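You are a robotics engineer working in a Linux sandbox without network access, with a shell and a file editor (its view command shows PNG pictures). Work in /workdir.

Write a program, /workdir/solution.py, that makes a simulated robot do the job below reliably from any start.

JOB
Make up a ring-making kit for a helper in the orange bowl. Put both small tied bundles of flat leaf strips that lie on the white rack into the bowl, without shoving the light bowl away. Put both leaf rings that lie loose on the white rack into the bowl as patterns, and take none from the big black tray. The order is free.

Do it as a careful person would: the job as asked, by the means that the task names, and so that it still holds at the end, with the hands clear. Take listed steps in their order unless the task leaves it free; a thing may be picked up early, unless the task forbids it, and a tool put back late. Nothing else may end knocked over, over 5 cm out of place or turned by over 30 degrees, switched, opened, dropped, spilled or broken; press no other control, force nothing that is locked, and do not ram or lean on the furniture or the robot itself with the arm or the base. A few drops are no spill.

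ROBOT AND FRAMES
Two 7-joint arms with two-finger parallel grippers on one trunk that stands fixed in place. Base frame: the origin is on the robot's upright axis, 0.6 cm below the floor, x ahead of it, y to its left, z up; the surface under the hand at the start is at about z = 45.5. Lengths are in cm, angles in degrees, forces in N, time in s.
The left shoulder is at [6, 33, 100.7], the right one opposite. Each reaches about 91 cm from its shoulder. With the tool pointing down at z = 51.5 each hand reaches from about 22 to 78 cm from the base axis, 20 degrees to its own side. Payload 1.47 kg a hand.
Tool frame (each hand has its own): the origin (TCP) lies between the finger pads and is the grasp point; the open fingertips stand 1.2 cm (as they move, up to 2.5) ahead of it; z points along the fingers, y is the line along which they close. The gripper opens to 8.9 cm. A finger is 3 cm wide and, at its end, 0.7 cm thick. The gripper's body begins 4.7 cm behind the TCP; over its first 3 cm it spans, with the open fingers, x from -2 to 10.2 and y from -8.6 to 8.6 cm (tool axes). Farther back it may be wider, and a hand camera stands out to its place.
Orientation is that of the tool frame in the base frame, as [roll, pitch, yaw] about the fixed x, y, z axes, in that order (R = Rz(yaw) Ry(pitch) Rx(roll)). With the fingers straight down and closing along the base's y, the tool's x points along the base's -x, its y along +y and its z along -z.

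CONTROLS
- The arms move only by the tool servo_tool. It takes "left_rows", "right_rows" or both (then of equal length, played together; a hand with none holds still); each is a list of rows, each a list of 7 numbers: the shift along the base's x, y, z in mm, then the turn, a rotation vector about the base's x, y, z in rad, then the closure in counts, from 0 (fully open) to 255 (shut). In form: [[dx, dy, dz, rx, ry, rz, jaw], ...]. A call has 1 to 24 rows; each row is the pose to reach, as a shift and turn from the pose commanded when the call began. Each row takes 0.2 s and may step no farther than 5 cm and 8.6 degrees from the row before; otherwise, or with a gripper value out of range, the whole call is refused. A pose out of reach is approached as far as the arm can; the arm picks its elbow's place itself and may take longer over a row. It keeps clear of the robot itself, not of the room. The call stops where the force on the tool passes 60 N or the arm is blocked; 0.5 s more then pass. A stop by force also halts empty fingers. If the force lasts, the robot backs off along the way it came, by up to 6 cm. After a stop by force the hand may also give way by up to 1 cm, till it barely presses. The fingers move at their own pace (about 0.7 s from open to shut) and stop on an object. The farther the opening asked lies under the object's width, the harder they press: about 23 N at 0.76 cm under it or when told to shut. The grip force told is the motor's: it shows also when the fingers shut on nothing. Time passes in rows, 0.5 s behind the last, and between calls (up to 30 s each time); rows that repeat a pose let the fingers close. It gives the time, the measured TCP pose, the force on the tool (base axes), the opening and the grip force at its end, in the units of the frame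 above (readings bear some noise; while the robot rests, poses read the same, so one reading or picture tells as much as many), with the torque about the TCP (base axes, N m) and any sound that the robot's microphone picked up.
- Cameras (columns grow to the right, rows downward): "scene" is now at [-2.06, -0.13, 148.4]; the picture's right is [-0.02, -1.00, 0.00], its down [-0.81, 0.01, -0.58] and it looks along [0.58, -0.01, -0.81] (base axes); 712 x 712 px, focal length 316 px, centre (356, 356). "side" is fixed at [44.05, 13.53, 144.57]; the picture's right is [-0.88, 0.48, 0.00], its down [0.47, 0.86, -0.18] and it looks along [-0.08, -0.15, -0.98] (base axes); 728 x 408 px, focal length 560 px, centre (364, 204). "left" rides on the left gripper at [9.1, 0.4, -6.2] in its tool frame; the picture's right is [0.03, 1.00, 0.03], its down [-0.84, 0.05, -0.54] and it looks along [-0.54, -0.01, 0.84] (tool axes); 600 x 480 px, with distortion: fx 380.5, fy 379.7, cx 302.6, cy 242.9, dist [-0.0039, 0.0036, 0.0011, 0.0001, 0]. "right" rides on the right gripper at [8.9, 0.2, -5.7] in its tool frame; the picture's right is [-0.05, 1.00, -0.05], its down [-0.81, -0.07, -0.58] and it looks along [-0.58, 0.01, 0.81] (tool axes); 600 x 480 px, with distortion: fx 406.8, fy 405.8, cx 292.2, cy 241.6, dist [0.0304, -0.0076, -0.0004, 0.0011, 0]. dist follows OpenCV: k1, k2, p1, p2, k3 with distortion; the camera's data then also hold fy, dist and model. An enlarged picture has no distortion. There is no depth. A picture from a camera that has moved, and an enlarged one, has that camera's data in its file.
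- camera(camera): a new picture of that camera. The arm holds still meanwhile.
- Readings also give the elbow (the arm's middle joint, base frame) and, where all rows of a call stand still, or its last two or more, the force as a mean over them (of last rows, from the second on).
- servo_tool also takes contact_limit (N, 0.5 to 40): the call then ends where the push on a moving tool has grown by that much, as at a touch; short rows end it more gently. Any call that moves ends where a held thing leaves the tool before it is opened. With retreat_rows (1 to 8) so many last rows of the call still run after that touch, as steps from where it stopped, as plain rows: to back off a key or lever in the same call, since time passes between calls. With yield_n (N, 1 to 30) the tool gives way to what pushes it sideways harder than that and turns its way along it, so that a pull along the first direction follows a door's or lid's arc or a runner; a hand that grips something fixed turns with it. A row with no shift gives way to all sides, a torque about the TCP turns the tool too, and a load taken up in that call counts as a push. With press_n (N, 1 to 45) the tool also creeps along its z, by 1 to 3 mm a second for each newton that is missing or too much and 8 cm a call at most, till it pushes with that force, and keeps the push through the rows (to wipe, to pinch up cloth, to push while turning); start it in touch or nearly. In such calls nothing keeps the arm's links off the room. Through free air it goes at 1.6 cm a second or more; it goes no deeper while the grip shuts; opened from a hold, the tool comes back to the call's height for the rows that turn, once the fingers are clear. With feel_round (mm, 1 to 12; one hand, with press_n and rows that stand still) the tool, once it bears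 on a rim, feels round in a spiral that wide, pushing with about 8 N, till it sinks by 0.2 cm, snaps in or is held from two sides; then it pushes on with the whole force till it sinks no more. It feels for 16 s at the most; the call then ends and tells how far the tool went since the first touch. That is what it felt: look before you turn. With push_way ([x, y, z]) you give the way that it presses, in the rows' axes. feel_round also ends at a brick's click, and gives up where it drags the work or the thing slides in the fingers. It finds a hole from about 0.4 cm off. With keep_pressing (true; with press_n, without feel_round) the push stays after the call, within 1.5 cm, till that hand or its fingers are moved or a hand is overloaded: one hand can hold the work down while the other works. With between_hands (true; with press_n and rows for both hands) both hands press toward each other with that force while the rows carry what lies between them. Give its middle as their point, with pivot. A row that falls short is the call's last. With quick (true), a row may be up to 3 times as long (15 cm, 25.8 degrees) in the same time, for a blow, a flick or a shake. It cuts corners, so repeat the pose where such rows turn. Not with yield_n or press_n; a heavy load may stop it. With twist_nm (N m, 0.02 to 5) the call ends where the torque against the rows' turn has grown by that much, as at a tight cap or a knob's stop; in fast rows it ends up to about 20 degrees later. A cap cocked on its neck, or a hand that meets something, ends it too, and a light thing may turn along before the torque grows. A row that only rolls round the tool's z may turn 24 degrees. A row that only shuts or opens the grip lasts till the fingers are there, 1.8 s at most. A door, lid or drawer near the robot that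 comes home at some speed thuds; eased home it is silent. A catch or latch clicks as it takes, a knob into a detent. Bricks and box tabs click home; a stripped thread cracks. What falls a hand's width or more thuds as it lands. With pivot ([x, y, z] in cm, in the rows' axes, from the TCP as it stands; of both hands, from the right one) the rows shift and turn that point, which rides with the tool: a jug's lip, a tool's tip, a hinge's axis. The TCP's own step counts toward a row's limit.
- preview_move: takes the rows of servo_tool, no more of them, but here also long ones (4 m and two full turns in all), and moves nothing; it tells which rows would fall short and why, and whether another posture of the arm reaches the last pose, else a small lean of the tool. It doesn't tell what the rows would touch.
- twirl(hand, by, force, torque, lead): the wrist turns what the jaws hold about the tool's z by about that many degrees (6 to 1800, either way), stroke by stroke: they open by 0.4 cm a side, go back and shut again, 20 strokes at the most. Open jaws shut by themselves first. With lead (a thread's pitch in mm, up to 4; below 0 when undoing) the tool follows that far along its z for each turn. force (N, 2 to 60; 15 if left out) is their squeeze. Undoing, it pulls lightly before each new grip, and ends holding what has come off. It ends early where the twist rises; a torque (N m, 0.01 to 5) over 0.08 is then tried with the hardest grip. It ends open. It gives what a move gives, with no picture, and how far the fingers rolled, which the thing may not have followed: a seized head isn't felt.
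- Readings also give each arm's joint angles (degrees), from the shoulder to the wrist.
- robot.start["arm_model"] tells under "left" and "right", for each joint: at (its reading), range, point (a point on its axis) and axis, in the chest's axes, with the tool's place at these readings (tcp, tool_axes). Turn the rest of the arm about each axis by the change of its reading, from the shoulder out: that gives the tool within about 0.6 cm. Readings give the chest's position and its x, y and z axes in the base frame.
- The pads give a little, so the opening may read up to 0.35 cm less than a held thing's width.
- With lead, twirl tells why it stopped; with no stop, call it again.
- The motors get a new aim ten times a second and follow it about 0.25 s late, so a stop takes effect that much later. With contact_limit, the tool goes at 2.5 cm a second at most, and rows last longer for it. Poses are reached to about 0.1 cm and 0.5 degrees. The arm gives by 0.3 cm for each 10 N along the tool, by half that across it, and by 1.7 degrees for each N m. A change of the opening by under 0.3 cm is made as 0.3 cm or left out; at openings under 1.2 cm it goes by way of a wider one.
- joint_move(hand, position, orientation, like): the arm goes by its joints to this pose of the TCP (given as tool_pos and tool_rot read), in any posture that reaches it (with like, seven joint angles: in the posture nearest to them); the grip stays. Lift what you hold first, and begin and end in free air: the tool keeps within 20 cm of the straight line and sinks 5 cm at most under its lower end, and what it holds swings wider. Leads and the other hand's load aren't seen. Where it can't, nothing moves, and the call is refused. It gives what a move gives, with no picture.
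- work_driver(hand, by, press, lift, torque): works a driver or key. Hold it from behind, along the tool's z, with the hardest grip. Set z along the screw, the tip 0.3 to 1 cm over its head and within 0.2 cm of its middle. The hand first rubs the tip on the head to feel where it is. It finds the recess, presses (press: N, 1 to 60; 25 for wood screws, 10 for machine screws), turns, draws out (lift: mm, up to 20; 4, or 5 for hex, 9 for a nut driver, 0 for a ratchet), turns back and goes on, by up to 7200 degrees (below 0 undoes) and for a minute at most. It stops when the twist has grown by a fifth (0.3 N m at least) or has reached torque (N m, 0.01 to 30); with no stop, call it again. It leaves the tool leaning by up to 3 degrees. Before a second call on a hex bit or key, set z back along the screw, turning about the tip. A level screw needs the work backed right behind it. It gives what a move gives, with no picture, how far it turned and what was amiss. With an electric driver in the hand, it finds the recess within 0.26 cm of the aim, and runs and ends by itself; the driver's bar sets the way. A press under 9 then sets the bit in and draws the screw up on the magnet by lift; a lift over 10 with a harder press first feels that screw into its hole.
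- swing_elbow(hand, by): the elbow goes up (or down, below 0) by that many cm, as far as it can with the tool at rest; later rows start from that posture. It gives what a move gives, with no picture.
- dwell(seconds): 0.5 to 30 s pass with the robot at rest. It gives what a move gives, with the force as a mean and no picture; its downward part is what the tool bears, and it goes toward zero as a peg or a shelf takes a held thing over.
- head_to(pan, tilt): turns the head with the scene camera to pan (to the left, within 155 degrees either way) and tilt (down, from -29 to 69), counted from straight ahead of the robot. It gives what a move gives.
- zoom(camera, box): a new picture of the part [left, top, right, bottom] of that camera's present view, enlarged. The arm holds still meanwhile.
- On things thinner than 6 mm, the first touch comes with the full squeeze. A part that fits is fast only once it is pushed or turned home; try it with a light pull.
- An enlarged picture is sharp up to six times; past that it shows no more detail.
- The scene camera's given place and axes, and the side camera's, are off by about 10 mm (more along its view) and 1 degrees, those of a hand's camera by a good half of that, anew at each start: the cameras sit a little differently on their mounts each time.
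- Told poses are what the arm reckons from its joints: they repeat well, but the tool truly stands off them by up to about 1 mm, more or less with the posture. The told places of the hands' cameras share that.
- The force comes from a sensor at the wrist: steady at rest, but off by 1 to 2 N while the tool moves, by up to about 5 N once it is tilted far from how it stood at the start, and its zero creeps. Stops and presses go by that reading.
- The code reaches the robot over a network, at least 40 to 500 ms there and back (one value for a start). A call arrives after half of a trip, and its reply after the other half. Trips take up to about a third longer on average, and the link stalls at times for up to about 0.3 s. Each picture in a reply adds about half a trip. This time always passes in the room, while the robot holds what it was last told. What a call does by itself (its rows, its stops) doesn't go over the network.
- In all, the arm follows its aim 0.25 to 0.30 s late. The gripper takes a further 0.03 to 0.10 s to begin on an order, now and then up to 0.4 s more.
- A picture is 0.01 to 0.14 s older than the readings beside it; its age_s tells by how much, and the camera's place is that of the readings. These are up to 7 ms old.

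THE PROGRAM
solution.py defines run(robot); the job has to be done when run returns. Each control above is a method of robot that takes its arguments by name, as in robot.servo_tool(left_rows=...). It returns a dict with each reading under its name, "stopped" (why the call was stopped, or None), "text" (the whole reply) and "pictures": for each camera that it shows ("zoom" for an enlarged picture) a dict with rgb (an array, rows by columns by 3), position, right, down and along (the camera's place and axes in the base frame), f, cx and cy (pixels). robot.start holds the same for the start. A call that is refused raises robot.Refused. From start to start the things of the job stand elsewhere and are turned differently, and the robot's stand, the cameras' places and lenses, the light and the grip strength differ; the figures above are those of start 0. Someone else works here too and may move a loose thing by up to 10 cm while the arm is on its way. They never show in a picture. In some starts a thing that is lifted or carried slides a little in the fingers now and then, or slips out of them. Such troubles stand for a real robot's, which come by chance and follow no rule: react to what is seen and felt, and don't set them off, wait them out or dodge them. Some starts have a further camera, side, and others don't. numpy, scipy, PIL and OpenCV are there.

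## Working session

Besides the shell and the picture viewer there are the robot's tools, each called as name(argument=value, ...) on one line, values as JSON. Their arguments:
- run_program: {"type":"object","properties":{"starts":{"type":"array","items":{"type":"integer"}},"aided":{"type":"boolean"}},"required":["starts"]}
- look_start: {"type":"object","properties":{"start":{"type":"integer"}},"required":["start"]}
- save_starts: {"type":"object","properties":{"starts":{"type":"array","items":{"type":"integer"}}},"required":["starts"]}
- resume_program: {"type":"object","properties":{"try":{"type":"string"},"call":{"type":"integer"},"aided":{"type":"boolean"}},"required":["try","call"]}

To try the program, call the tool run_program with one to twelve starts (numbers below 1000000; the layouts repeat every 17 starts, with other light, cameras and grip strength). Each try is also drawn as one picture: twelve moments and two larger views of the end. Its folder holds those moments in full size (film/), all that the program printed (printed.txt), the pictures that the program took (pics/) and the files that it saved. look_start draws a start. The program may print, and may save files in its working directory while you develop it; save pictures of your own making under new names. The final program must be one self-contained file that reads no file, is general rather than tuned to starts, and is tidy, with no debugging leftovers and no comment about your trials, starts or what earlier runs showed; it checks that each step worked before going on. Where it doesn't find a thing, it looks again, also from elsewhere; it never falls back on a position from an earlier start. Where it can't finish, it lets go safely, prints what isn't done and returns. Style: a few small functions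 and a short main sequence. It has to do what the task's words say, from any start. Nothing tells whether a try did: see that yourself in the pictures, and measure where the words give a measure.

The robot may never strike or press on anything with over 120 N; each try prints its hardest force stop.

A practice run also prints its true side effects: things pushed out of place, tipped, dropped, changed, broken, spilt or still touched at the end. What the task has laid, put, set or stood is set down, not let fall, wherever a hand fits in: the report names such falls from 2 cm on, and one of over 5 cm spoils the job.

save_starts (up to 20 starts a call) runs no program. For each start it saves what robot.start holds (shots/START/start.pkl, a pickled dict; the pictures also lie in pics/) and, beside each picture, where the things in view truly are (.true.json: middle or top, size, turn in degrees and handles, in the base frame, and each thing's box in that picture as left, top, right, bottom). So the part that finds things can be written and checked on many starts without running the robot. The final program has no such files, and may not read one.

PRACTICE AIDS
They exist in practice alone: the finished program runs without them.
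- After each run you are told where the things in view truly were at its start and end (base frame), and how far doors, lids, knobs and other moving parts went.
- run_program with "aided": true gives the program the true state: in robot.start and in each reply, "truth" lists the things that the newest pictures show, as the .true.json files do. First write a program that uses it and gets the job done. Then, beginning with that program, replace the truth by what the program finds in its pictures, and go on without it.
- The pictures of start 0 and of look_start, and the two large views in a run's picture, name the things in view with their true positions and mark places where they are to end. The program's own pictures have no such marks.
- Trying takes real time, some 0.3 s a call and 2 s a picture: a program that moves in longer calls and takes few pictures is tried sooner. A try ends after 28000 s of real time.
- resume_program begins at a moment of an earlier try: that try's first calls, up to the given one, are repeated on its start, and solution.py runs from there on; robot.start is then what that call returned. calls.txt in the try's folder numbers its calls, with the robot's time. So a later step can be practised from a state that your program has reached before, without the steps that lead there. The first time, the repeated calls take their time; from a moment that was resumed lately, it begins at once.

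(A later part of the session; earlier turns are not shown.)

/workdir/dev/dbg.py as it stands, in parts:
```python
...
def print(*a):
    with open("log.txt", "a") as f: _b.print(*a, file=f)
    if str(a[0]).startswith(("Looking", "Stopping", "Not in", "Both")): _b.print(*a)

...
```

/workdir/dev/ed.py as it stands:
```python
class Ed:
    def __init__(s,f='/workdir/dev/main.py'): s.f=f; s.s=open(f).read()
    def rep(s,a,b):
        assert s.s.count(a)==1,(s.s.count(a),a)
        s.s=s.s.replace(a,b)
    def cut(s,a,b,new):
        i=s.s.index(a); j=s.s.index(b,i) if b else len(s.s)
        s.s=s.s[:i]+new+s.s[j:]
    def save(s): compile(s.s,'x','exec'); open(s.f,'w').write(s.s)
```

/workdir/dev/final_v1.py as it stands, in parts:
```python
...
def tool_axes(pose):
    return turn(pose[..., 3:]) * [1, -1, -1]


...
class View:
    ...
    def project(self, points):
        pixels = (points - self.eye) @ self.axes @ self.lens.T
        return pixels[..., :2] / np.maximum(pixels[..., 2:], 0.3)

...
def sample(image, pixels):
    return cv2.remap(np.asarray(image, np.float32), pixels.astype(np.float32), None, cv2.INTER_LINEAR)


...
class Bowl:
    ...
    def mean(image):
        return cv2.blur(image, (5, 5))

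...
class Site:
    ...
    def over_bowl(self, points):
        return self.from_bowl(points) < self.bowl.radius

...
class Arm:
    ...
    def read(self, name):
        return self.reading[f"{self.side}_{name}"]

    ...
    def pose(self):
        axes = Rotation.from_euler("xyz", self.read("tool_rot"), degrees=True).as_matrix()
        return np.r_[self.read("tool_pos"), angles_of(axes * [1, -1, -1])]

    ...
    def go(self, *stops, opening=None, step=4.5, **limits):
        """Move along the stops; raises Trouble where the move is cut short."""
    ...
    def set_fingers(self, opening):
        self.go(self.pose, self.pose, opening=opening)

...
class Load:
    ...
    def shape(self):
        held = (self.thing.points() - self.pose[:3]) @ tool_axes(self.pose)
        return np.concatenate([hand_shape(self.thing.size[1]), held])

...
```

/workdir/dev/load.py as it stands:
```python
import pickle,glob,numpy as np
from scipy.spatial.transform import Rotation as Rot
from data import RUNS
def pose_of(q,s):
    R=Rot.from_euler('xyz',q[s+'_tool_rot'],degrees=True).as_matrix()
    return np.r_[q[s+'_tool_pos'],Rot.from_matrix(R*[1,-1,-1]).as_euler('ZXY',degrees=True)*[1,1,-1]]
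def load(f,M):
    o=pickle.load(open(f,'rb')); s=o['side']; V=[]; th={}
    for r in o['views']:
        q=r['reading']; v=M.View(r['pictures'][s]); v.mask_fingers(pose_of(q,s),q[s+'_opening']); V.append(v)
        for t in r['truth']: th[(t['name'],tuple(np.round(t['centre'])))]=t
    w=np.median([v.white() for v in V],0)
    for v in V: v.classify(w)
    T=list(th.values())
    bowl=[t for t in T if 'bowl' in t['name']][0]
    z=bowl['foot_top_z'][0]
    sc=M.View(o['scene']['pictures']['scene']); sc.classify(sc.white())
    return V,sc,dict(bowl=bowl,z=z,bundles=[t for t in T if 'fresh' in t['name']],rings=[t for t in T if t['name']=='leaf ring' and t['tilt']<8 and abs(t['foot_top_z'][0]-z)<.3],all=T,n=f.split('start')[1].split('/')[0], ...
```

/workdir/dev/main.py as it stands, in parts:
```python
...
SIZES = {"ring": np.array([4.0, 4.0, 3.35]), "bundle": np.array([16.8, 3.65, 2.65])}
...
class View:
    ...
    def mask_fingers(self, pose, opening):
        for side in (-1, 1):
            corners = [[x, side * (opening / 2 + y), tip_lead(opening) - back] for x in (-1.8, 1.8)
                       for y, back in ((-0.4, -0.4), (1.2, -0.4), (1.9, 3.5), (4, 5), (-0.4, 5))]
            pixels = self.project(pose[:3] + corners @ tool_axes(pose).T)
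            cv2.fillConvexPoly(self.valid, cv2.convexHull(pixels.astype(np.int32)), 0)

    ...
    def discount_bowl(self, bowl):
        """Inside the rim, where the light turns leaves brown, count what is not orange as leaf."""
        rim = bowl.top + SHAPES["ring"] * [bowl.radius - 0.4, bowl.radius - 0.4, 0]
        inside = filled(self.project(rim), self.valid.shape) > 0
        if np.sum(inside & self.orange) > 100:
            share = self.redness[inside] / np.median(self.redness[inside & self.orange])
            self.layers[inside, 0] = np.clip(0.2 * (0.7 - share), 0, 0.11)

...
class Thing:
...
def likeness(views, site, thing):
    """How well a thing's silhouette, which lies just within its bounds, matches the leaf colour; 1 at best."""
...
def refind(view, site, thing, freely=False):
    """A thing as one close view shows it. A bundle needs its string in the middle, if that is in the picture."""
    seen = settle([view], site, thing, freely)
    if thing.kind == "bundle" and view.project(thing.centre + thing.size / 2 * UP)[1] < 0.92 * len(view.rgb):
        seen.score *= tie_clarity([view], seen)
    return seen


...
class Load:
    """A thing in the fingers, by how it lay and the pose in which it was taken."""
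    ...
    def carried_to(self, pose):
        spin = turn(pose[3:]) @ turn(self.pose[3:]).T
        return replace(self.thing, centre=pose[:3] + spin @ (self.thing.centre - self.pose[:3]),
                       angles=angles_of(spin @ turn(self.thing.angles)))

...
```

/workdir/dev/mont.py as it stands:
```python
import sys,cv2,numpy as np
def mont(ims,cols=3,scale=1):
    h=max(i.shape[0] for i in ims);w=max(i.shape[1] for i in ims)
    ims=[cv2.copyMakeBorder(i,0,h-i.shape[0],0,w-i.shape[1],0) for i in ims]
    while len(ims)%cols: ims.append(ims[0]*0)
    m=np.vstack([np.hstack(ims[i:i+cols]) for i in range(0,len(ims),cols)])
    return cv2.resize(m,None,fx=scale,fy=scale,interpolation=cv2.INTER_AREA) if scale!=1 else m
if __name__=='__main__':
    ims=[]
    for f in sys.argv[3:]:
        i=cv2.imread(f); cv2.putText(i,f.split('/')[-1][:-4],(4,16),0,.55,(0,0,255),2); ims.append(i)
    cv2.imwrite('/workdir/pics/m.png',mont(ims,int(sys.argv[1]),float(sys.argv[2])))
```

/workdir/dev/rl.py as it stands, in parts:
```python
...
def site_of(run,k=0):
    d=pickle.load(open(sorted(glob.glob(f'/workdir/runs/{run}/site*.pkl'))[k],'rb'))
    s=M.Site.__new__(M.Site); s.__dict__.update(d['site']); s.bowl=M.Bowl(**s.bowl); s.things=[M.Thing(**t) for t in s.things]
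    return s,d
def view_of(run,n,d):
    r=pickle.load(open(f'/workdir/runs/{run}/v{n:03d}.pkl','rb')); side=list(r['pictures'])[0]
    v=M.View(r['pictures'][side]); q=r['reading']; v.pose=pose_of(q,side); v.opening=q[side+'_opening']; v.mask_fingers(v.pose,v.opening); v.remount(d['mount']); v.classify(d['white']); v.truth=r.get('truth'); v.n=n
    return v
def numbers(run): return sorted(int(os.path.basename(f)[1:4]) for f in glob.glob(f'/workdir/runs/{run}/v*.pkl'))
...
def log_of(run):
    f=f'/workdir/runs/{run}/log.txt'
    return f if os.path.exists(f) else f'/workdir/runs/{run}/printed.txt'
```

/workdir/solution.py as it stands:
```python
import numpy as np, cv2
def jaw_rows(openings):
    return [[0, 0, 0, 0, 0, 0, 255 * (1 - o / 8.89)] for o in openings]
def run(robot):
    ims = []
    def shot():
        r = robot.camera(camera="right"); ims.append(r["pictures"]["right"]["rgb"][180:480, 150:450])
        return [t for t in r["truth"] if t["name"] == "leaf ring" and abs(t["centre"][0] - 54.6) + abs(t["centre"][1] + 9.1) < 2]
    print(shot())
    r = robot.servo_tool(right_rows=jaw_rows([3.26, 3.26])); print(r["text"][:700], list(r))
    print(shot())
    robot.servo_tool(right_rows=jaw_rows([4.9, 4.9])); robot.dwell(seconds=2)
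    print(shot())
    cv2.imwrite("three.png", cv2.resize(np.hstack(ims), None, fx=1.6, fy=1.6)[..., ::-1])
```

View /workdir/runs/034_start106/three.png

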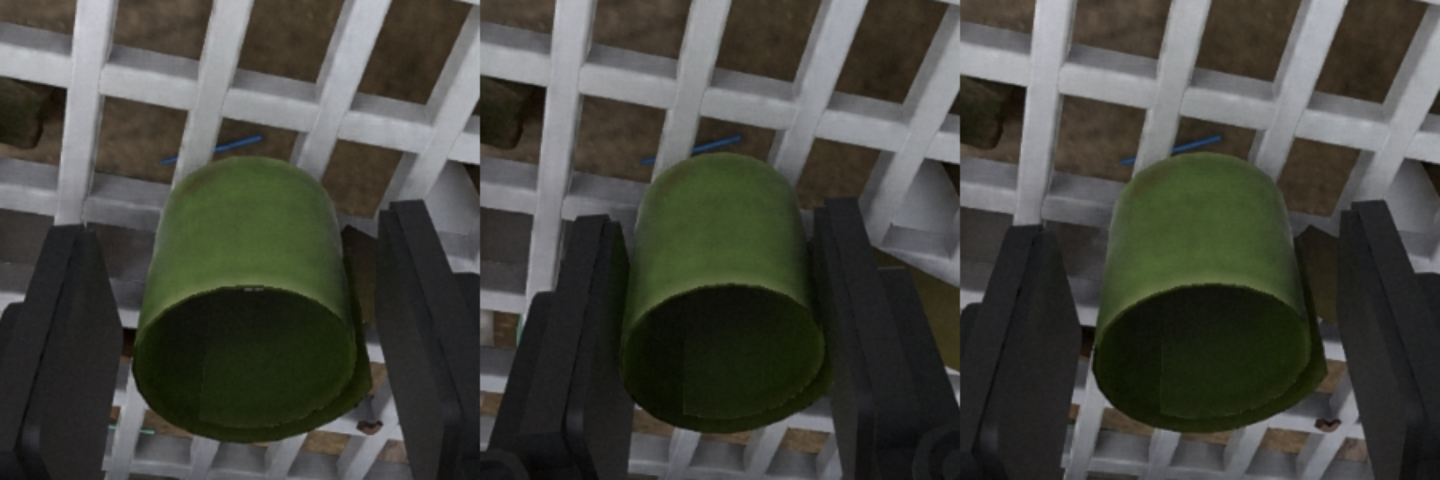

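```bash
cd /workdir && cat dev/held.py; cat dev/rl.py; cat dev/slides.py
```

```text
"""In-hand fits on recorded pictures."""
from rl import *; import re,sys
from dataclasses import replace
M.dbg=lambda *a:0
def cases(runs):
    for run in runs:
        s,d=site_of(run); L=open(log_of(run)).read().split('\n'); seen=None; inb=[]
        for i,l in enumerate(L):
            m=re.match(r'(close look|in bowl) #(\d+) (\w+) \[(.*?)\] \[(.*?)\]',l)
            if m:
                t=M.Thing(m[3],np.array(m[4].split(),float),np.array(m[5].split(),float),M.SIZES[m[3]]*s.bowl.radius/10)
                if m[1]=='in bowl': inb=[o for o in inb if o.kind!=t.kind or np.linalg.norm(o.centre-t.centre)>2]+[t]
                else:
                    seen=t; g=re.search(r'\[(.*?)\]',L[i+1]); grip=np.array(g[1].split(),float) if g else None
            m=re.match(r'(lifted|over bowl) #(\d+)',l)
            if m and seen.kind=='bundle' and int(m[2]) in numbers(run):
                v=view_of(run,int(m[2]),d); s.things=list(inb); v.discount_bowl(s.bowl)
                yield run,m[1],s,v,seen,grip
def moved(t,a,b):
    R=M.turn(b[3:])@M.turn(a[3:]).T
    return replace(t,centre=b[:3]+R@(t.centre-a[:3]),angles=M.angles_of(R@M.turn(t.angles)))
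def draw(v,ts):
    im=v.rgb[...,::-1].copy()
    for t,c in zip(ts,[(255,0,0),(0,0,255)]): cv2.polylines(im,[cv2.convexHull(v.project(t.points()).astype(np.int32))],True,c,2)
    return im
if __name__=='__main__':
    ims=[]
    for run,tag,s,v,seen,grip in cases(sys.argv[1:]):
        p=moved(seen,grip,v.pose); f=M.refind(v,s,p,freely=True)
        u=min((t for t in v.truth if 'fresh' in t['name']),key=lambda t:np.linalg.norm(t['centre']-p.centre))
        print(run,tag,v.n,'pred err',(p.centre-u['centre']).round(1),p.angles.round(),'%.2f'%M.likeness([v],s,p),'| fit err',(f.centre-u['centre']).round(1),f.angles.round(),'%.2f %.2f'%(M.likeness([v],s,f),f.score),'| true',u['yaw'],u['tilt'],'low %.1f %.1f %.1f'%(p.points()[:,2].min(),f.points()[:,2].min(),u['foot_top_z'][0]))
        ims.append(draw(v,[p,f]))
    cv2.imwrite('/workdir/pics/m.png',mont(ims[:20],5,.55))
import pickle,glob,numpy as np,cv2,os
import main as M
from load import pose_of
from mont import mont
np.set_printoptions(suppress=True,linewidth=200)
M.dbg=print
def site_of(run,k=0):
    d=pickle.load(open(sorted(glob.glob(f'/workdir/runs/{run}/site*.pkl'))[k],'rb'))
    s=M.Site.__new__(M.Site); s.__dict__.update(d['site']); s.bowl=M.Bowl(**s.bowl); s.things=[M.Thing(**t) for t in s.things]
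    return s,d
def view_of(run,n,d):
    r=pickle.load(open(f'/workdir/runs/{run}/v{n:03d}.pkl','rb')); side=list(r['pictures'])[0]
    v=M.View(r['pictures'][side]); q=r['reading']; v.pose=pose_of(q,side); v.opening=q[side+'_opening']; v.mask_fingers(v.pose,v.opening); v.remount(d['mount']); v.classify(d['white']); v.truth=r.get('truth'); v.n=n
    return v
def numbers(run): return sorted(int(os.path.basename(f)[1:4]) for f in glob.glob(f'/workdir/runs/{run}/v*.pkl'))
def grey(a): return cv2.cvtColor(np.clip(a*255,0,255).astype(np.uint8),cv2.COLOR_GRAY2BGR)
def log_of(run):
    f=f'/workdir/runs/{run}/log.txt'
    return f if os.path.exists(f) else f'/workdir/runs/{run}/printed.txt'
"""True motion of held things relative to the tool."""
from rl import *; import re,sys
for run in sorted(os.path.basename(r) for a in sys.argv[1:] for r in glob.glob(f'/workdir/runs/{a}*')):
    L=open(log_of(run)).read().split('\n'); out=[]
    def truth(n,kind,near):
        r=pickle.load(open(f'/workdir/runs/{run}/v{n:03d}.pkl','rb')); side=list(r['pictures'])[0]; p=pose_of(r['reading'],side)
        c=[t for t in r.get('truth',[]) if t['name'] in('leaf ring','fresh strip bundle') and kind in t['name']]
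        return (min(c,key=lambda t:np.linalg.norm(t['centre']-(p[:3] if near is None else near))) if c else None),p
    for i,l in enumerate(L):
        m=re.match(r'close look #(\d+) (\w+) \[(.*?)\]',l)
        if m:
            kind=m[2]; u,_=truth(int(m[1]),kind,np.array(m[3].split(),float)); g=re.search(r'\[(.*?)\]',L[i+1])
            if g and u: grip=np.array(g[1].split(),float); rel=(u['centre']-grip[:3])@M.tool_axes(grip); ax=M.unit(u['yaw'])@M.tool_axes(grip)
        m=re.match(r'(lifted|over bowl|lowered) #(\d+)',l)
        if m and int(m[2]) in numbers(run):
            u,p=truth(int(m[2]),kind,None)
            if m[1]=='lifted': out.append('| '+kind[0])
            if u:
                d=(u['centre']-p[:3])@M.tool_axes(p)-rel; dt=u['tilt']-abs(np.degrees(np.arcsin((M.tool_axes(p)@ax)[2])))
                out.append('%.1f,%.1f'%(d[0],d[2])+(',%.0f'%dt if kind=='bundle' else ''))
    print(run[-7:],*out)
```

```bash
cd /workdir && cp dev/final_v1.py solution.py && cd dev && cat > ringgrips.py <<'EOF'
from rl import *; import re,sys
for run in sorted(os.path.basename(r) for a in sys.argv[1:] for r in glob.glob(f'/workdir/runs/{a}*')):
    L=open(log_of(run)).read().split('\n'); sizes=[]; cur=None
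    for i,l in enumerate(L):
        m=re.match(r'   ring \[(.*?)\] \[.*?\] \S+ \[(.*?)\]',l)
        if m: sizes.append((np.array(m[1].split(),float),float(m[2].split()[0])))
        m=re.match(r'close look #(\d+) (\w+) \[(.*?)\]',l)
        if m: cur=(i,int(m[1]),m[2],np.array(m[3].split(),float))
        if l.startswith('lifted') and cur[2]=='ring':
            j,n,_,c=cur
            r=pickle.load(open(f'/workdir/runs/{run}/v{n:03d}.pkl','rb'))
            u=min((t for t in r['truth'] if t['name']=='leaf ring'),key=lambda t:np.linalg.norm(t['centre']-c))
            w=min(sizes[::-1],key=lambda s:round(np.linalg.norm(s[0]-c)))[1]
            g=np.array(re.search(r'\[(.*?)\]',L[j+1])[1].split(),float)
            fs=[]
            for k in L[j+2:]:
                if k.startswith(('lowered','Looking')): break
                q=re.search(r'open (\S+) (\S+)',k)
                if q and k.startswith('  #'): fs.append(float(q[2])); op=float(q[1])
            print(run[4:],'true',u['size'][:2],'est',w,'open',op,'rel %3d'%((g[3]+90-u['yaw'])%180),'roll %d'%g[4],'L' if 'left the tool' in L[j+2] else '-','F first %.1f min %.1f mean %.1f'%(fs[0],min(fs),np.mean(fs[1:])))
EOF
python3 ringgrips.py 022 023 025; python3 slides.py 023 025
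```

```text
start18 true [4.2, 4.0] est 4.09 open 3.72 rel  58 roll -3 - F first 2.0 min 1.6 mean 1.9
start18 true [4.2, 4.0] est 4.07 open 3.72 rel  51 roll 0 - F first 2.9 min 2.4 mean 2.7
start19 true [4.1, 3.9] est 4.02 open 3.64 rel  37 roll -3 L F first 0.9 min 0.4 mean 0.8
start19 true [4.1, 3.9] est 4.0 open 3.53 rel  31 roll -3 - F first 1.4 min 0.3 mean 0.9
start19 true [4.1, 3.9] est 4.02 open 3.49 rel  17 roll -9 L F first 0.0 min 0.0 mean 1.3
start26 true [4.1, 3.9] est 3.89 open 3.48 rel  47 roll -6 L F first 0.7 min 0.7 mean 2.1
start26 true [4.1, 3.9] est 3.95 open 3.63 rel  39 roll 0 - F first 2.6 min 2.5 mean 3.0
start34 true [4.2, 4.0] est 4.08 open 3.83 rel 139 roll 3 - F first 5.3 min 4.7 mean 5.3
start34 true [4.2, 4.0] est 4.07 open 3.77 rel  17 roll 3 - F first 3.7 min 3.1 mean 3.5
start19 true [4.1, 3.9] est 3.97 open 3.56 rel  33 roll -6 - F first 1.4 min 0.7 mean 1.1
start19 true [4.1, 3.9] est 3.99 open 3.64 rel  51 roll 0 L F first 1.0 min 0.3 mean 0.8
start26 true [4.1, 3.9] est 3.91 open 3.59 rel  46 roll -6 - F first 3.3 min 1.8 mean 2.3
start26 true [4.1, 3.9] est 3.94 open 3.55 rel  40 roll 0 - F first 2.4 min 2.4 mean 2.8
start34 true [4.2, 4.0] est 4.09 open 3.83 rel 142 roll 3 - F first 5.5 min 4.9 mean 5.1
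start34 true [4.2, 4.0] est 4.05 open 3.77 rel  17 roll 3 - F first 3.3 min 3.0 mean 3.4
start36 true [4.1, 3.9] est 3.96 open 3.63 rel  36 roll -6 - F first 3.0 min 2.4 mean 2.7
start36 true [4.1, 3.9] est 3.95 open 3.59 rel  48 roll 0 - F first 2.6 min 1.9 mean 2.5
start37 true [4.1, 3.9] est 4.01 open 3.71 rel 134 roll 3 - F first 2.9 min 2.0 mean 2.3
start37 true [4.1, 3.9] est 3.93 open 3.55 rel  21 roll 0 - F first 2.0 min 0.8 mean 1.2
start38 true [3.8, 3.6] est 3.67 open 3.36 rel  50 roll -6 - F first 1.4 min 1.4 mean 1.8
start38 true [3.8, 3.6] est 3.69 open 3.36 rel 118 roll 0 - F first 1.2 min 1.1 mean 1.2
start39 true [3.7, 3.5] est 3.45 open 3.11 rel  52 roll -3 L F first 3.5 min 1.7 mean 2.0
start39 true [3.6, 3.5] est 3.47 open 3.04 rel  41 roll 0 - F first 2.9 min 2.2 mean 2.7
start40 true [3.8, 3.5] est 3.58 open 3.29 rel  50 roll -3 - F first 1.7 min 1.5 mean 2.0
start40 true [3.7, 3.6] est 3.56 open 3.18 rel  83 roll 0 - F first 1.5 min 1.1 mean 1.7
start106 true [3.8, 3.6] est 3.69 open 3.36 rel  53 roll -6 L F first 4.0 min 1.5 mean 1.9
start106 true [3.8, 3.6] est 3.66 open 3.28 rel  52 roll 0 L F first 2.0 min 0.9 mean 1.4
start19 | r 0.4,-0.6 0.4,-0.5 0.5,-0.6 | r 0.1,-0.2 0.1,-0.1 0.1,-0.1 | b 0.1,0.0,-0 0.1,0.0,0 0.1,0.0,0 | b -0.0,-0.1,-0 0.0,-0.0,0 0.0,-0.1,0
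start26 | r 0.1,0.1 0.0,0.3 -0.0,0.4 | r 0.0,-0.0 0.1,0.0 0.0,0.1 | b -0.1,0.0,-0 -0.1,0.1,0 -0.1,0.0,0 | b 0.1,0.0,-0 0.0,0.1,-0 0.1,0.1,0
start34 | r -0.1,0.1 -0.2,0.0 -0.1,0.1 | r 0.0,-0.2 0.2,-0.1 0.1,-0.2 | b 0.0,-0.0,-0 -0.0,0.0,0 0.0,0.1,0 | b 0.1,-0.1,-0 0.1,-0.0,0 0.2,-0.0,0
start36 | r 0.0,0.1 -0.0,0.1 -0.1,0.1 | r -0.0,0.1 -0.1,0.2 -0.0,0.1 | b -0.1,0.1,-0 -0.1,0.1,0 -0.1,0.1,0 | b 0.0,0.1,-0 -0.0,0.2,-0 -0.0,0.1,-0
start37 | r 0.0,0.1 -0.0,0.1 -0.1,0.1 | r 0.1,-0.1 0.1,0.2 0.1,0.2 | b 0.0,0.1,-0 0.0,0.4,0 -0.1,0.4,1 | b 0.0,0.0,-0 0.1,0.1,1 0.0,0.1,2
start38 | r -0.1,0.1 -0.0,0.1 -0.0,0.1 | r 0.0,0.0 -0.0,-0.0 0.0,0.0 | b -0.0,0.1,-0 0.1,0.1,-0 0.0,0.1,-0 | b 0.0,0.1,-0 0.0,0.1,0 0.1,0.1,-0
start39 | r -0.1,0.1 -0.1,0.1 -0.2,0.2 | r -0.0,0.0 -0.0,-0.0 -0.0,-0.1 | b 0.1,0.0,-0 0.1,-0.0,0 0.2,-0.0,0 | b 0.0,0.0,1 0.1,0.1,0 0.1,0.0,-0
start40 | r 0.0,0.1 0.1,0.1 0.0,0.1 | r -0.1,0.1 -0.1,0.0 -0.1,0.1 | b -0.0,0.1,-0 0.0,0.1,1 -0.0,0.1,-0 | b 0.1,0.1,-0 0.1,0.1,3 0.1,0.1,3
tart106 | r 0.0,0.1 -0.0,0.1 -0.0,0.1 | r 0.0,0.1 -0.1,0.1 -0.1,0.1 | b 0.1,0.1,1 -0.0,0.4,-5 0.0,0.4,-5 | b 0.1,0.1,-0 0.1,0.8,1 0.1,0.7,1
```

```bash
cd /workdir && cat > dev/exp_rep.py <<'EOF'
def jaw_rows(openings):
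    return [[0, 0, 0, 0, 0, 0, 255 * (1 - o / 8.89)] for o in openings]
def run(robot):
    out = []
    for k in range(CYCLES):
        s = []
        for o in STEPS:
            r = robot.servo_tool(right_rows=jaw_rows([o, o]))
            s.append("%s%s" % ("L" if r["stopped"] else "", r["right_grip_force"]))
        out.append("/".join(s) + " %.2f" % r["right_opening"])
        robot.servo_tool(right_rows=jaw_rows([4.9, 4.9]))
    print("; ".join(out))
EOF
cp dev/exp_rep.py solution.py; echo "CYCLES = 20; STEPS = [4.07, 3.75, 3.43, 3.11]" >> solution.py
```

```text
(no output)
```

resume_program(try="024_start106", call=78)

```text
start 106: the program ran to its end; ended at 223 s after 100 calls; force stops 0; side effects: stray ring broken; the hand isn't clear of bench bundle; picture: runs/035_start106/film.png
truly, at the start (base frame, cm): fresh strip bundle middle [41.5, -8.6, 41.3], turned -4.0 degrees; orange bowl middle [39.5, 11.3, 43.0], turned -106.0 degrees; fresh strip bundle middle [40.4, -2.3, 41.3], turned -9.0 degrees; leaf ring middle [54.6, -9.1, 41.6], turned -106.0 degrees; leaf ring middle [67.9, -11.8, 41.7], turned -93.0 degrees; leaf ring middle [43.9, -28.7, 48.0], turned 2.0 degrees; leaf ring middle [48.8, -24.0, 46.7], turned 170.0 degrees; leaf strip middle [62.9, 14.1, 48.4], turned -91.0 degrees; leaf strip middle [66.0, 11.8, 50.9], turned -124.0 degrees; leaf ring middle [44.1, -24.2, 45.9], turned 62.0 degrees; leaf ring middle [42.0, -35.1, 48.8], turned -164.0 degrees; leaf ring middle [46.8, -26.5, 44.8], turned 19.0 degrees; leaf ring middle [52.0, -26.7, 45.1], turned 39.0 degrees; leaf ring middle [49.0, -35.0, 47.1], turned 166.0 degrees; leaf strip middle [64.0, 22.5, 48.4], turned -84.0 degrees; leaf strip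 middle [66.6, 23.9, 50.6], turned -89.0 degrees
truly, at the end (base frame, cm): fresh strip bundle middle [41.5, -8.6, 41.3], turned -4.0 degrees; orange bowl middle [39.5, 11.3, 43.0], turned -106.0 degrees; fresh strip bundle middle [40.4, -2.3, 41.3], turned -9.0 degrees; leaf ring middle [54.6, -9.2, 41.5], turned -105.0 degrees; leaf ring middle [38.7, 13.7, 42.2], turned -8.0 degrees; rib offcut middle [59.0, -15.2, 40.1], turned 20.0 degrees; leaf strip middle [57.1, -1.0, 40.4], turned 8.0 degrees; leaf strip middle [63.3, -12.5, 40.1], turned -22.0 degrees; leaf strip middle [58.2, 0.2, 40.2], turned -1.0 degrees; leaf strip middle [59.1, 0.5, 40.8], turned 5.0 degrees; leaf strip middle [65.1, -2.6, 41.0], turned -34.0 degrees; leaf ring middle [55.8, -22.0, 44.6], turned 86.0 degrees; leaf ring middle [49.9, -22.1, 43.8], turned -139.0 degrees; leaf strip middle [68.3, -7.3, 40.1], turned -8.0 degrees; leaf ring middle [45.7, -21.3, 44.0], turned -121.0 degrees; leaf ring middle [56.6, -24.3, 41.8], turned -7.0 degrees
0.0/0.1/1.8/L2.5 3.25; 0.0/0.0/0.1/L0.1 3.13; 0.2/0.0/0.0/L0.1 3.31; 0.1/0.0/0.0/0.8 3.16; 0.0/0.1/0.1/0.9 3.07; 0.1/0.0/0.0/0.2 3.13; 0.0/0.1/0.1/0.4 3.13; 0.0/0.0/0.2/0.7 3.16; 0.1/0.1/0.0/0.6 3.19; 0.0/0.1/0.0/0.3 3.13; 0.0/0.0/0.1/0.2 3.13; 0.1/0.0/0.2/1.0 3.16; 0.1/0.1/0.0/1.3 3.16; 0.0/0.0/0.1/0.5 3.13; 0.1/0.2/0.0/1.1 3.13; 0.1/0.0/0.1/L0.1 3.31; 0.0/0.0/0.0/1.1 3.16; 0.1/0.0/0.1/1.2 3.07; 0.1/0.2/0.0/0.5 3.13; 0.1/0.0/0.1/0.7 3.16
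```

```bash
cd /workdir && cp dev/final_v1.py solution.py && cd dev && grep -B6 -A3 "Looking" ../runs/022_start19/log.txt | cut -c1-220 | head -40; cat > gap.py <<'EOF'
"""Features of the gap between the fingers, with and without a ring."""
from rl import *; import re,sys
M.dbg=lambda *a:0
rows=[]
for run in sorted(os.path.basename(r) for a in sys.argv[1:] for r in glob.glob(f'/workdir/runs/{a}*')):
    try: s,d=site_of(run)
    except Exception: continue
    kind=None
    for l in open(log_of(run)).read().split('\n'):
        m=re.match(r'close look #(\d+) (\w+)',l); n=None
        if m: kind=m[2]; n=int(m[1]); tag='empty'
        m=re.match(r'(lifted|over bowl|lowered) #(\d+)',l)
        if m and kind=='ring': n=int(m[2]); tag=m[1]
        if n and n in numbers(run):
            v=view_of(run,n,d)
            pts=np.stack(np.meshgrid(np.linspace(-4,5,91),np.linspace(-2.5,2.5,51),[1.7],indexing='ij'),-1)[:,:,0]
            px=v.project(v.pose[:3]+pts@M.tool_axes(v.pose).T)
            rows.append((run,n,tag,M.sample(v.greenness,px),M.sample(v.light,px),M.sample(v.rgb,px),v.pose[2]-s.floor))
pickle.dump(rows,open('/tmp/gap.pkl','wb')); print(len(rows))
pos=[r for r in rows if r[2]!='empty']; neg=[r for r in rows if r[2]=='empty' and r[6]>8]
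neg.sort(key=lambda r:-np.percentile(r[3][35:55,15:36],10)); pos.sort(key=lambda r:np.percentile(r[3][35:55,15:36],10))
print(len(pos),len(neg),np.round([np.percentile(r[3][35:55,15:36],10) for r in pos[:24]],2),np.round([np.percentile(r[3][35:55,15:36],10) for r in neg[:48]],2))
ims=[r[5][::-1,:,::-1].astype(np.uint8) for r in pos[:24]+pos[24::5][:24]+neg[:48]]
cv2.imwrite('/workdir/pics/m.png',mont(ims,24,1.2))
EOF
python3 gap.py 020 021 022 023 025
```

```text
  #44 t76 r [ 65.9 -10.2  53.2  38.5  -3.2  18.2] err 0.10 [ 26  75  -3  82  35   6 -48] F [-0.2, -0.6, 0.4] open 3.64 1.0 
  #45 t80 r [67.7 -9.2 47.  38.5 -3.2 18.2] err 0.07 [ 26  90  -5  63  33  10 -43] F [-0.3, -0.1, 0.2] open 3.64 0.9 
lowered #46 tcp [67.64 -9.27 46.99] | ring [68.4, -8.8, 45.3] yaw -85.0 tilt 4 z [43.5, 47.2]
  #47 t81 r [67.6 -9.3 47.  38.2 -3.  18.3] err 0.02 [ 26  90  -5  63  33  10 -43] F [-0.2, -0.2, 0.4] open 4.72 0.0 
  #48 t82 r [66.5 -9.9 50.8 38.2 -3.  18.3] err 0.12 [ 26  81  -3  76  37   7 -49] F [-0.4, -0.2, 0.0] open 4.72 0.1 
  #49 t84 r [ 64.  -11.2  59.   38.1  -3.   18.3] err 0.07 [ 25  62  -1  96  38   4 -52] F [-0.2, -0.1, -0.1] open 4.72 0.0 
Looking again: stopped in row 2 (right hand): the force on the tool changed by as much as was asked; the commanded pose now lies on the row's line, as far along as the tool got
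  #53 t88 r [ 61.6 -12.5  67.1  38.2  -3.   18.3] err 0.04 [ 26  46  -3 110  38   6 -51] F [0.0, 0.0, -0.1] open 4.72 0.1 
  #54 t92 r [ 43.5  12.5  72.7 135.8  -4.2  26.3] err 0.06 [  19   47   28  102   12   35 -108] F [0.0, -0.6, -0.4] open 8.89 0.0 
  #56 t95 r [ 41.5  10.8  73.6 185.7  -6.   18. ] err 0.06 [  21   49   30   93   -8   54 -137] F [-0.1, -0.2, -0.4] open 8.89 0.1 
--
  #144 t224 r [ 40.1   8.4  56.2 157.7  11.4  -3.4] err 0.07 [ 48  64   5  90 -18  38 -92] F [-0.2, -0.2, -0.4] open 4.32 0.1 
  #145 t225 r [ 40.2  10.1  64.3 157.7  11.4  -3.4] err 0.11 [ 47  53   7  93 -17  45 -93] F [-0.5, 0.2, 0.0] open 4.32 0.1 
  #146 t227 r [ 41.9   5.6  73.7 154.9  -6.8  13.1] err 0.07 [  19   35   25  117    1   31 -117] F [-0.2, -0.3, -0.2] open 8.89 0.0 
  #148 t229 r [ 52.5   5.3  71.9 133.7  10.3  31.7] err 0.09 [  15   61   22   71    9   68 -106] F [-0.3, -0.2, -0.3] open 8.89 0.1 
bowl now [42.69  8.82 49.53]
in bowl #149 bundle [39.87  7.21 49.15] [155.   0.  13.] score 0.94 err [-0.13  0.01 -0.25] yaw 155.0 tilt 16
Looking again: the right hand has no clear way to what is left
  swing
  #153 t236 r [ 42. -45.  85. 100.   0.   0.] err 0.09 [ -16   -6   -2  145    0   41 -118] F [-0.3, 0.0, -0.5] open 8.89 0.1 
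  #154 t238 l [ 41.6  26.3  72.6 -98.8  -0.9  27.3] err 0.14 [ -16   18   16  144   45   32 -140] F [-0.3, 0.3, -0.3] open 8.89 0.0 
--
   (weak ring [24.  33.7 45.1] [-3. 90.  0.] 0.54 )
SITE left floor 43.15 bowl [43.04  8.57 49.53] 9.91 rim [ 41.1 -19.8  50.2] 276.5 mount [-0.12 -0.56  0.78  0.05  0.15 -1.11]
   ring [40.14  8.26 46.  ] [12.  0.  0.] 0.86 [4.02 4.02 3.37]
   ring [42.69 11.59 45.99] [35.  0.  0.] 0.89 [4.   4.   3.35]
   bundle [40.23  6.97 49.15] [155.   0.  13.] 0.94 [16.65  3.62  2.63]
   bundle [ 38.33 -11.51  44.46] [8. 0. 0.] 0.91 [16.65  3.62  2.63]
Looking again: the left hand has no clear way to what is left
  swing
  #179 t270 l [  42.   45.   85. -100.    0.    0.] err 0.07 [ -11   -6   -7  145   -1   41 -118] F [0.1, 0.4, -0.3] open 8.89 0.0 
  #180 t274 r [ 46.4  12.5  72.4 132.7   0.5  30.4] err 0.17 [  20   52   24   91   16   45 -108] F [0.1, -0.4, -0.4] open 8.89 0.1 
--
   (weak ring [72.5  3.2 45.4] [64. 90.  0.] 0.46 )
SITE right floor 43.15 bowl [42.69  8.92 49.53] 9.91 rim [ 41.1 -19.8  50.2] 276.5 mount [-0.68  0.11  0.27 -0.11 -0.18 -0.08]
   ring [39.79  8.61 46.  ] [12.  0.  0.] 0.86 [4.02 4.02 3.37]
   ring [42.34 11.93 45.99] [35.  0.  0.] 0.89 [4.   4.   3.35]
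   bundle [39.88  7.31 49.15] [155.   0.  13.] 0.94 [16.65  3.62  2.63]
   bundle [ 37.78 -11.32  44.46] [7. 0. 0.] 0.9 [16.65  3.62  2.63]
Looking again: the right hand has no clear way to what is left
261
81 121 [-0.27 -0.26 -0.22 -0.21 -0.21 -0.2  -0.2  -0.2  -0.2  -0.2  -0.2  -0.18 -0.18 -0.18 -0.17 -0.17 -0.17 -0.16 -0.16 -0.16 -0.16 -0.16 -0.16 -0.16] [ 0.14  0.12  0.11  0.1   0.09  0.08  0.07  0.07  0.04  0.02  0.02  0.02  0.02  0.01  0.01  0.01  0.01  0.01  0.    0.    0.   -0.   -0.   -0.   -0.   -0.   -0.   -0.   -0.   -0.   -0.   -0.01 -0.01
 -0.01 -0.01 -0.01 -0.01 -0.01 -0.01 -0.01 -0.01 -0.01 -0.01 -0.01 -0.01 -0.01 -0.01 -0.01]
```

View /workdir/pics/m.png

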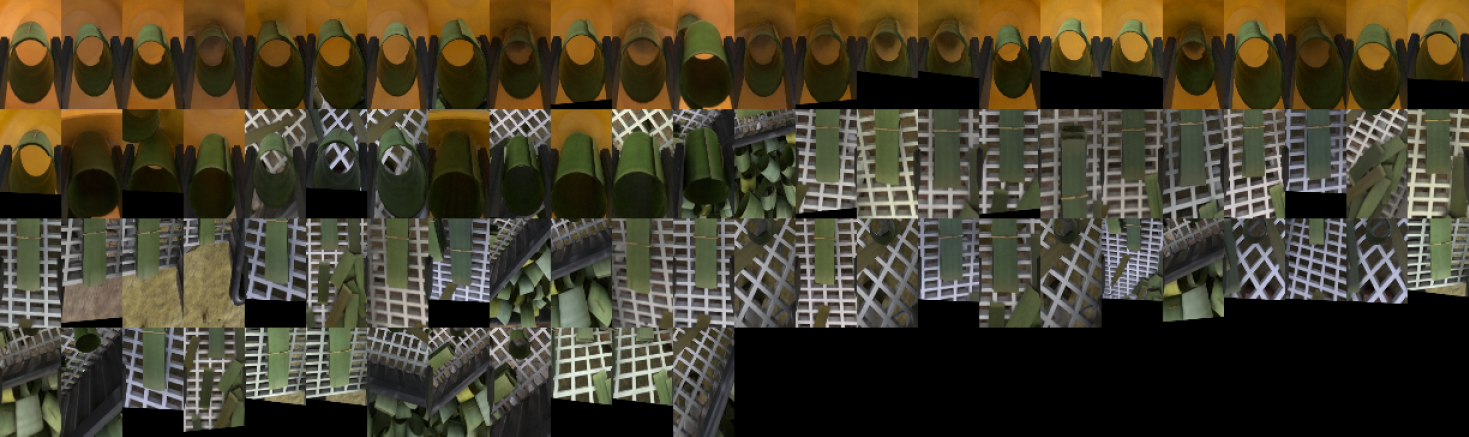

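```bash
cd /workdir/dev && cat > gap2.py <<'EOF'
from rl import *; import re,sys
M.dbg=lambda *a:0
out={}
for run in sorted(os.path.basename(r) for a in sys.argv[1:] for r in glob.glob(f'/workdir/runs/{a}*')):
    try: s,d=site_of(run)
    except Exception: continue
    L=open(log_of(run)).read().split('\n'); load=None; s.things=[]; N=numbers(run)
    for i,l in enumerate(L):
        m=re.match(r'close look #(\d+) (\w+) \[(.*?)\] \[(.*?)\]',l); n=None
        if m:
            kind=m[2]; n=int(m[1]); tag='empty'; g=re.search(r'\[(.*?)\]',L[i+1])
            if kind=='ring' and g: cand=M.Load(M.Thing('ring',np.array(m[3].split(),float),np.array(m[4].split(),float),M.SIZES['ring']*s.bowl.radius/10),np.array(g[1].split(),float))
        m=re.match(r'in bowl #(\d+)',l)
        if m: n=int(m[1]); tag='empty high'
        m=re.match(r'(lifted|over bowl|lowered) #(\d+)',l)
        if m and kind=='ring': n=int(m[2]); tag=m[1]; load=cand
        if n in N and load:
            v=view_of(run,n,d); v.discount_bowl(s.bowl)
            if tag.startswith('empty'):
                if v.pose[2]-s.floor<8: continue
                v.mask_fingers(v.pose,3.6); v.layers[...,1]=v.valid
            t=load.carried_to(v.pose)
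            out.setdefault(tag,[]).append((M.likeness([v],s,t),M.refind(v,s,t).score))
for k,v in out.items():
    v=np.array(v); print(k,len(v),'plain',np.percentile(v[:,0],[0,5,25,50,75,95,100]).round(2),'fit',np.percentile(v[:,1],[0,5,25,50,75,95,100]).round(2))
EOF
python3 gap2.py 020 021 022 023 025
```

```text
lifted 27 plain [0.49 0.52 0.67 0.78 0.84 0.86 0.92] fit [0.57 0.59 0.71 0.81 0.87 0.89 0.93]
over bowl 27 plain [0.25 0.28 0.46 0.56 0.65 0.78 0.82] fit [0.39 0.47 0.52 0.59 0.71 0.86 0.9 ]
lowered 27 plain [0.23 0.32 0.52 0.58 0.74 0.82 0.87] fit [0.45 0.52 0.6  0.65 0.77 0.86 0.88]
empty high 74 plain [-0.25 -0.11  0.09  0.16  0.25  0.35  0.4 ] fit [0.13 0.15 0.3  0.38 0.49 0.56 0.62]
empty 95 plain [-0.43 -0.35 -0.22 -0.05  0.07  0.28  0.65] fit [0.01 0.09 0.18 0.31 0.41 0.57 0.79]
```

```bash
cd /workdir/dev && python3 - <<'EOF'
from ed import Ed
e=Ed()
e.rep('''if thing.kind == "ring" and not site.over_bowl(thing.centre):''','''if thing.kind == "ring" and (thing.centre[2] > site.bowl.top[2] or not site.over_bowl(thing.centre)):''')
e.save()
EOF
python3 gap2.py 020 021 022 023 025; sed 's/v.discount_bowl(s.bowl)/pass/' gap2.py > /tmp/gap3.py; PYTHONPATH=. python3 /tmp/gap3.py 020 021 022 023 025
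cd /workdir; cat > dev/exp_lift.py <<'EOF'


def run(robot):
    arm = Arm(robot, SIDE)
    arm.asked_opening = W + 1.25
    base = arm.pose
    def ring():
        t = robot.camera(camera=SIDE)["truth"]
        return min((np.array(u["centre"]) for u in t if u["name"] == "leaf ring"), key=lambda c: np.linalg.norm(c - arm.pose[:3]))
    out = []
    for k in range(CYCLES):
        c = ring()
        pose = np.r_[c[:2], base[2], base[3] + TURN * k / CYCLES, 0, 0]
        arm.go(pose, pose)
        s = []
        for o in (SHARE * W + 0.64, SHARE * W + 0.32, SHARE * W):
            try: arm.set_fingers(o)
            except Trouble: s.append("L")
        def feel():
            s.append(arm.read("grip_force"))
            for _ in range(2):
                arm.reading = robot.dwell(seconds=0.5); s.append(arm.read("grip_force"))
        feel(); s.append("o%.2f" % arm.read("opening"))
        up = pose + [0, 0, 1.8, 0, 0, 0]
        try:
            arm.go(up, up + [0, 2, 0, 10, 0, 0], up, up + [0, 2, 0, -10, 0, 0], up, step=3)
            robot.dwell(seconds=10); feel()
            s.append("dz%.1f" % (ring()[2] - c[2] - 1.8))
            arm.go(pose)
        except Trouble: s.append("LOST")
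        arm.set_fingers(W + 1.25)
        out.append(" ".join(map(str, s)))
    print("; ".join(out))
EOF
cat dev/final_v1.py dev/exp_lift.py > solution.py; echo 'SIDE, W, SHARE, CYCLES, TURN = "right", 3.66, 0.925, 14, -100' >> solution.py
```

```text
lifted 27 plain [0.49 0.52 0.67 0.78 0.84 0.86 0.92] fit [0.57 0.59 0.71 0.81 0.87 0.89 0.93]
over bowl 27 plain [0.46 0.48 0.54 0.68 0.82 0.89 0.93] fit [0.47 0.53 0.62 0.72 0.88 0.91 0.94]
lowered 27 plain [0.23 0.32 0.52 0.58 0.74 0.82 0.87] fit [0.45 0.52 0.6  0.65 0.77 0.86 0.88]
empty high 74 plain [-0.25 -0.12  0.09  0.16  0.22  0.35  0.4 ] fit [0.15 0.17 0.3  0.41 0.49 0.56 0.62]
empty 95 plain [-0.43 -0.35 -0.22 -0.05  0.07  0.28  0.65] fit [0.01 0.09 0.18 0.31 0.41 0.57 0.79]Traceback (most recent call last):
  File "/tmp/gap3.py", line 1, in <module>
    from rl import *; import re,sys
    ^^^^^^^^^^^^^^^^
  File "/workdir/dev/rl.py", line 1, in <module>
    import pickle,glob,numpy as np,cv2,os
ModuleNotFoundError: No module named 'cv2'
```

resume_program(try="024_start106", call=78, aided=true)

```text
start 106: the program ran to its end; ended at 450 s after 196 calls; force stops 0; side effects: strip was pushed out of place; strip was pushed out of place; strip was pushed out of place; strip was pushed out of place; the hand isn't clear of stray ring; picture: runs/036_start106/film.png
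truly, at the start (base frame, cm): fresh strip bundle middle [41.5, -8.6, 41.3], turned -4.0 degrees; orange bowl middle [39.5, 11.3, 43.0], turned -106.0 degrees; fresh strip bundle middle [40.4, -2.3, 41.3], turned -9.0 degrees; leaf ring middle [54.6, -9.1, 41.6], turned -106.0 degrees; leaf ring middle [67.9, -11.8, 41.7], turned -93.0 degrees; leaf ring middle [43.9, -28.7, 48.0], turned 2.0 degrees; leaf ring middle [48.8, -24.0, 46.7], turned 170.0 degrees; leaf strip middle [62.9, 14.1, 48.4], turned -91.0 degrees; leaf strip middle [66.0, 11.8, 50.9], turned -124.0 degrees; leaf ring middle [44.1, -24.2, 45.9], turned 62.0 degrees; leaf ring middle [42.0, -35.1, 48.8], turned -164.0 degrees; leaf ring middle [46.8, -26.5, 44.8], turned 19.0 degrees; leaf ring middle [52.0, -26.7, 45.1], turned 39.0 degrees; leaf ring middle [49.0, -35.0, 47.1], turned 166.0 degrees; leaf strip middle [64.0, 22.5, 48.4], turned -84.0 degrees; leaf strip middle [66.6, 23.9, 50.6], turned -89.0 degrees
truly, at the end (base frame, cm): fresh strip bundle middle [41.5, -8.6, 41.3], turned -4.0 degrees; orange bowl middle [39.5, 11.3, 43.0], turned -106.0 degrees; fresh strip bundle middle [40.4, -2.3, 41.3], turned -9.0 degrees; leaf ring middle [53.9, -9.5, 41.5], turned -105.0 degrees; leaf ring middle [38.7, 13.7, 42.2], turned -8.0 degrees; rib offcut middle [59.0, -15.2, 40.1], turned 20.0 degrees; leaf strip middle [57.1, -1.0, 40.4], turned 8.0 degrees; leaf strip middle [63.6, -12.5, 40.1], turned -23.0 degrees; leaf strip middle [58.2, 0.2, 40.2], turned -1.0 degrees; leaf strip middle [59.1, 0.5, 40.8], turned 5.0 degrees; leaf strip middle [65.1, -2.6, 41.0], turned -34.0 degrees; leaf ring middle [49.9, -22.1, 43.8], turned -139.0 degrees; leaf ring middle [45.7, -21.3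, 44.0], turned -121.0 degrees; leaf strip middle [68.3, -7.3, 40.1], turned -8.0 degrees; leaf ring middle [48.8, -24.0, 46.7], turned 170.0 degrees; leaf strip middle [66.7, 0.9, 41.3], turned 3.0 degrees
1.8 1.4 1.5 o3.39 1.0 1.1 1.9 dz-0.1 LOST; 0.1 0.0 0.0 o3.45 0.3 0.3 0.1 dz-1.7; L 0.0 0.7 0.8 o3.39 1.1 0.4 0.2 dz-0.0; L 0.1 0.6 0.3 o3.39 0.6 0.4 0.5 dz0.1; 1.6 1.8 1.7 o3.28 1.8 1.6 1.7 dz-0.1 LOST; 0.8 1.6 0.9 o3.39 1.0 0.5 1.1 dz0.1; 0.8 0.3 1.0 o3.39 0.8 0.3 0.4 dz-0.0; 0.0 0.1 0.1 o3.39 0.2 0.2 0.4 dz-1.7; 0.9 0.5 0.4 o3.45 0.8 0.1 0.1 dz0.1; 1.3 1.9 1.4 o3.36 1.3 1.6 1.5 dz-0.0 LOST; L 1.1 1.0 0.8 o3.48 0.7 0.6 0.0 dz-0.0; 0.6 1.1 1.5 o3.45 1.6 1.0 1.5 dz-0.0; 2.1 1.7 1.9 o3.36 1.8 1.1 1.5 dz-0.0 LOST; 1.0 1.2 1.3 o3.36 0.8 0.8 0.6 dz0.1 LOST
```

```bash
cd /workdir; cp dev/final_v1.py solution.py; ls runs/036_start106/film; python3 - <<'EOF'
import cv2,glob,numpy as np
f=sorted(glob.glob('/workdir/runs/036_start106/film/*.png'))
ims=[cv2.imread(x) for x in f]; ims=[i for i in ims if i.shape==ims[0].shape]
print(ims[0].shape,len(ims))
sel=[ims[0],ims[4],ims[8],ims[-1]]
h=ims[0].shape[0]
c=[cv2.resize(i[int(.24*h):int(.6*h),int(.15*h):int(.7*h)],None,fx=1.9*712/h,fy=1.9*712/h,interpolation=cv2.INTER_CUBIC) for i in sel]
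cv2.imwrite('/workdir/pics/m.png',np.vstack([np.hstack(c[:2]),np.hstack(c[2:])]))
EOF
```

```text
00_115s.png
01_136s.png
02_159s.png
03_183s.png
04_208s.png
05_233s.png
06_255s.png
07_284s.png
08_327s.png
09_375s.png
10_422s.png
11_450s.png
(400, 640, 3) 12
```

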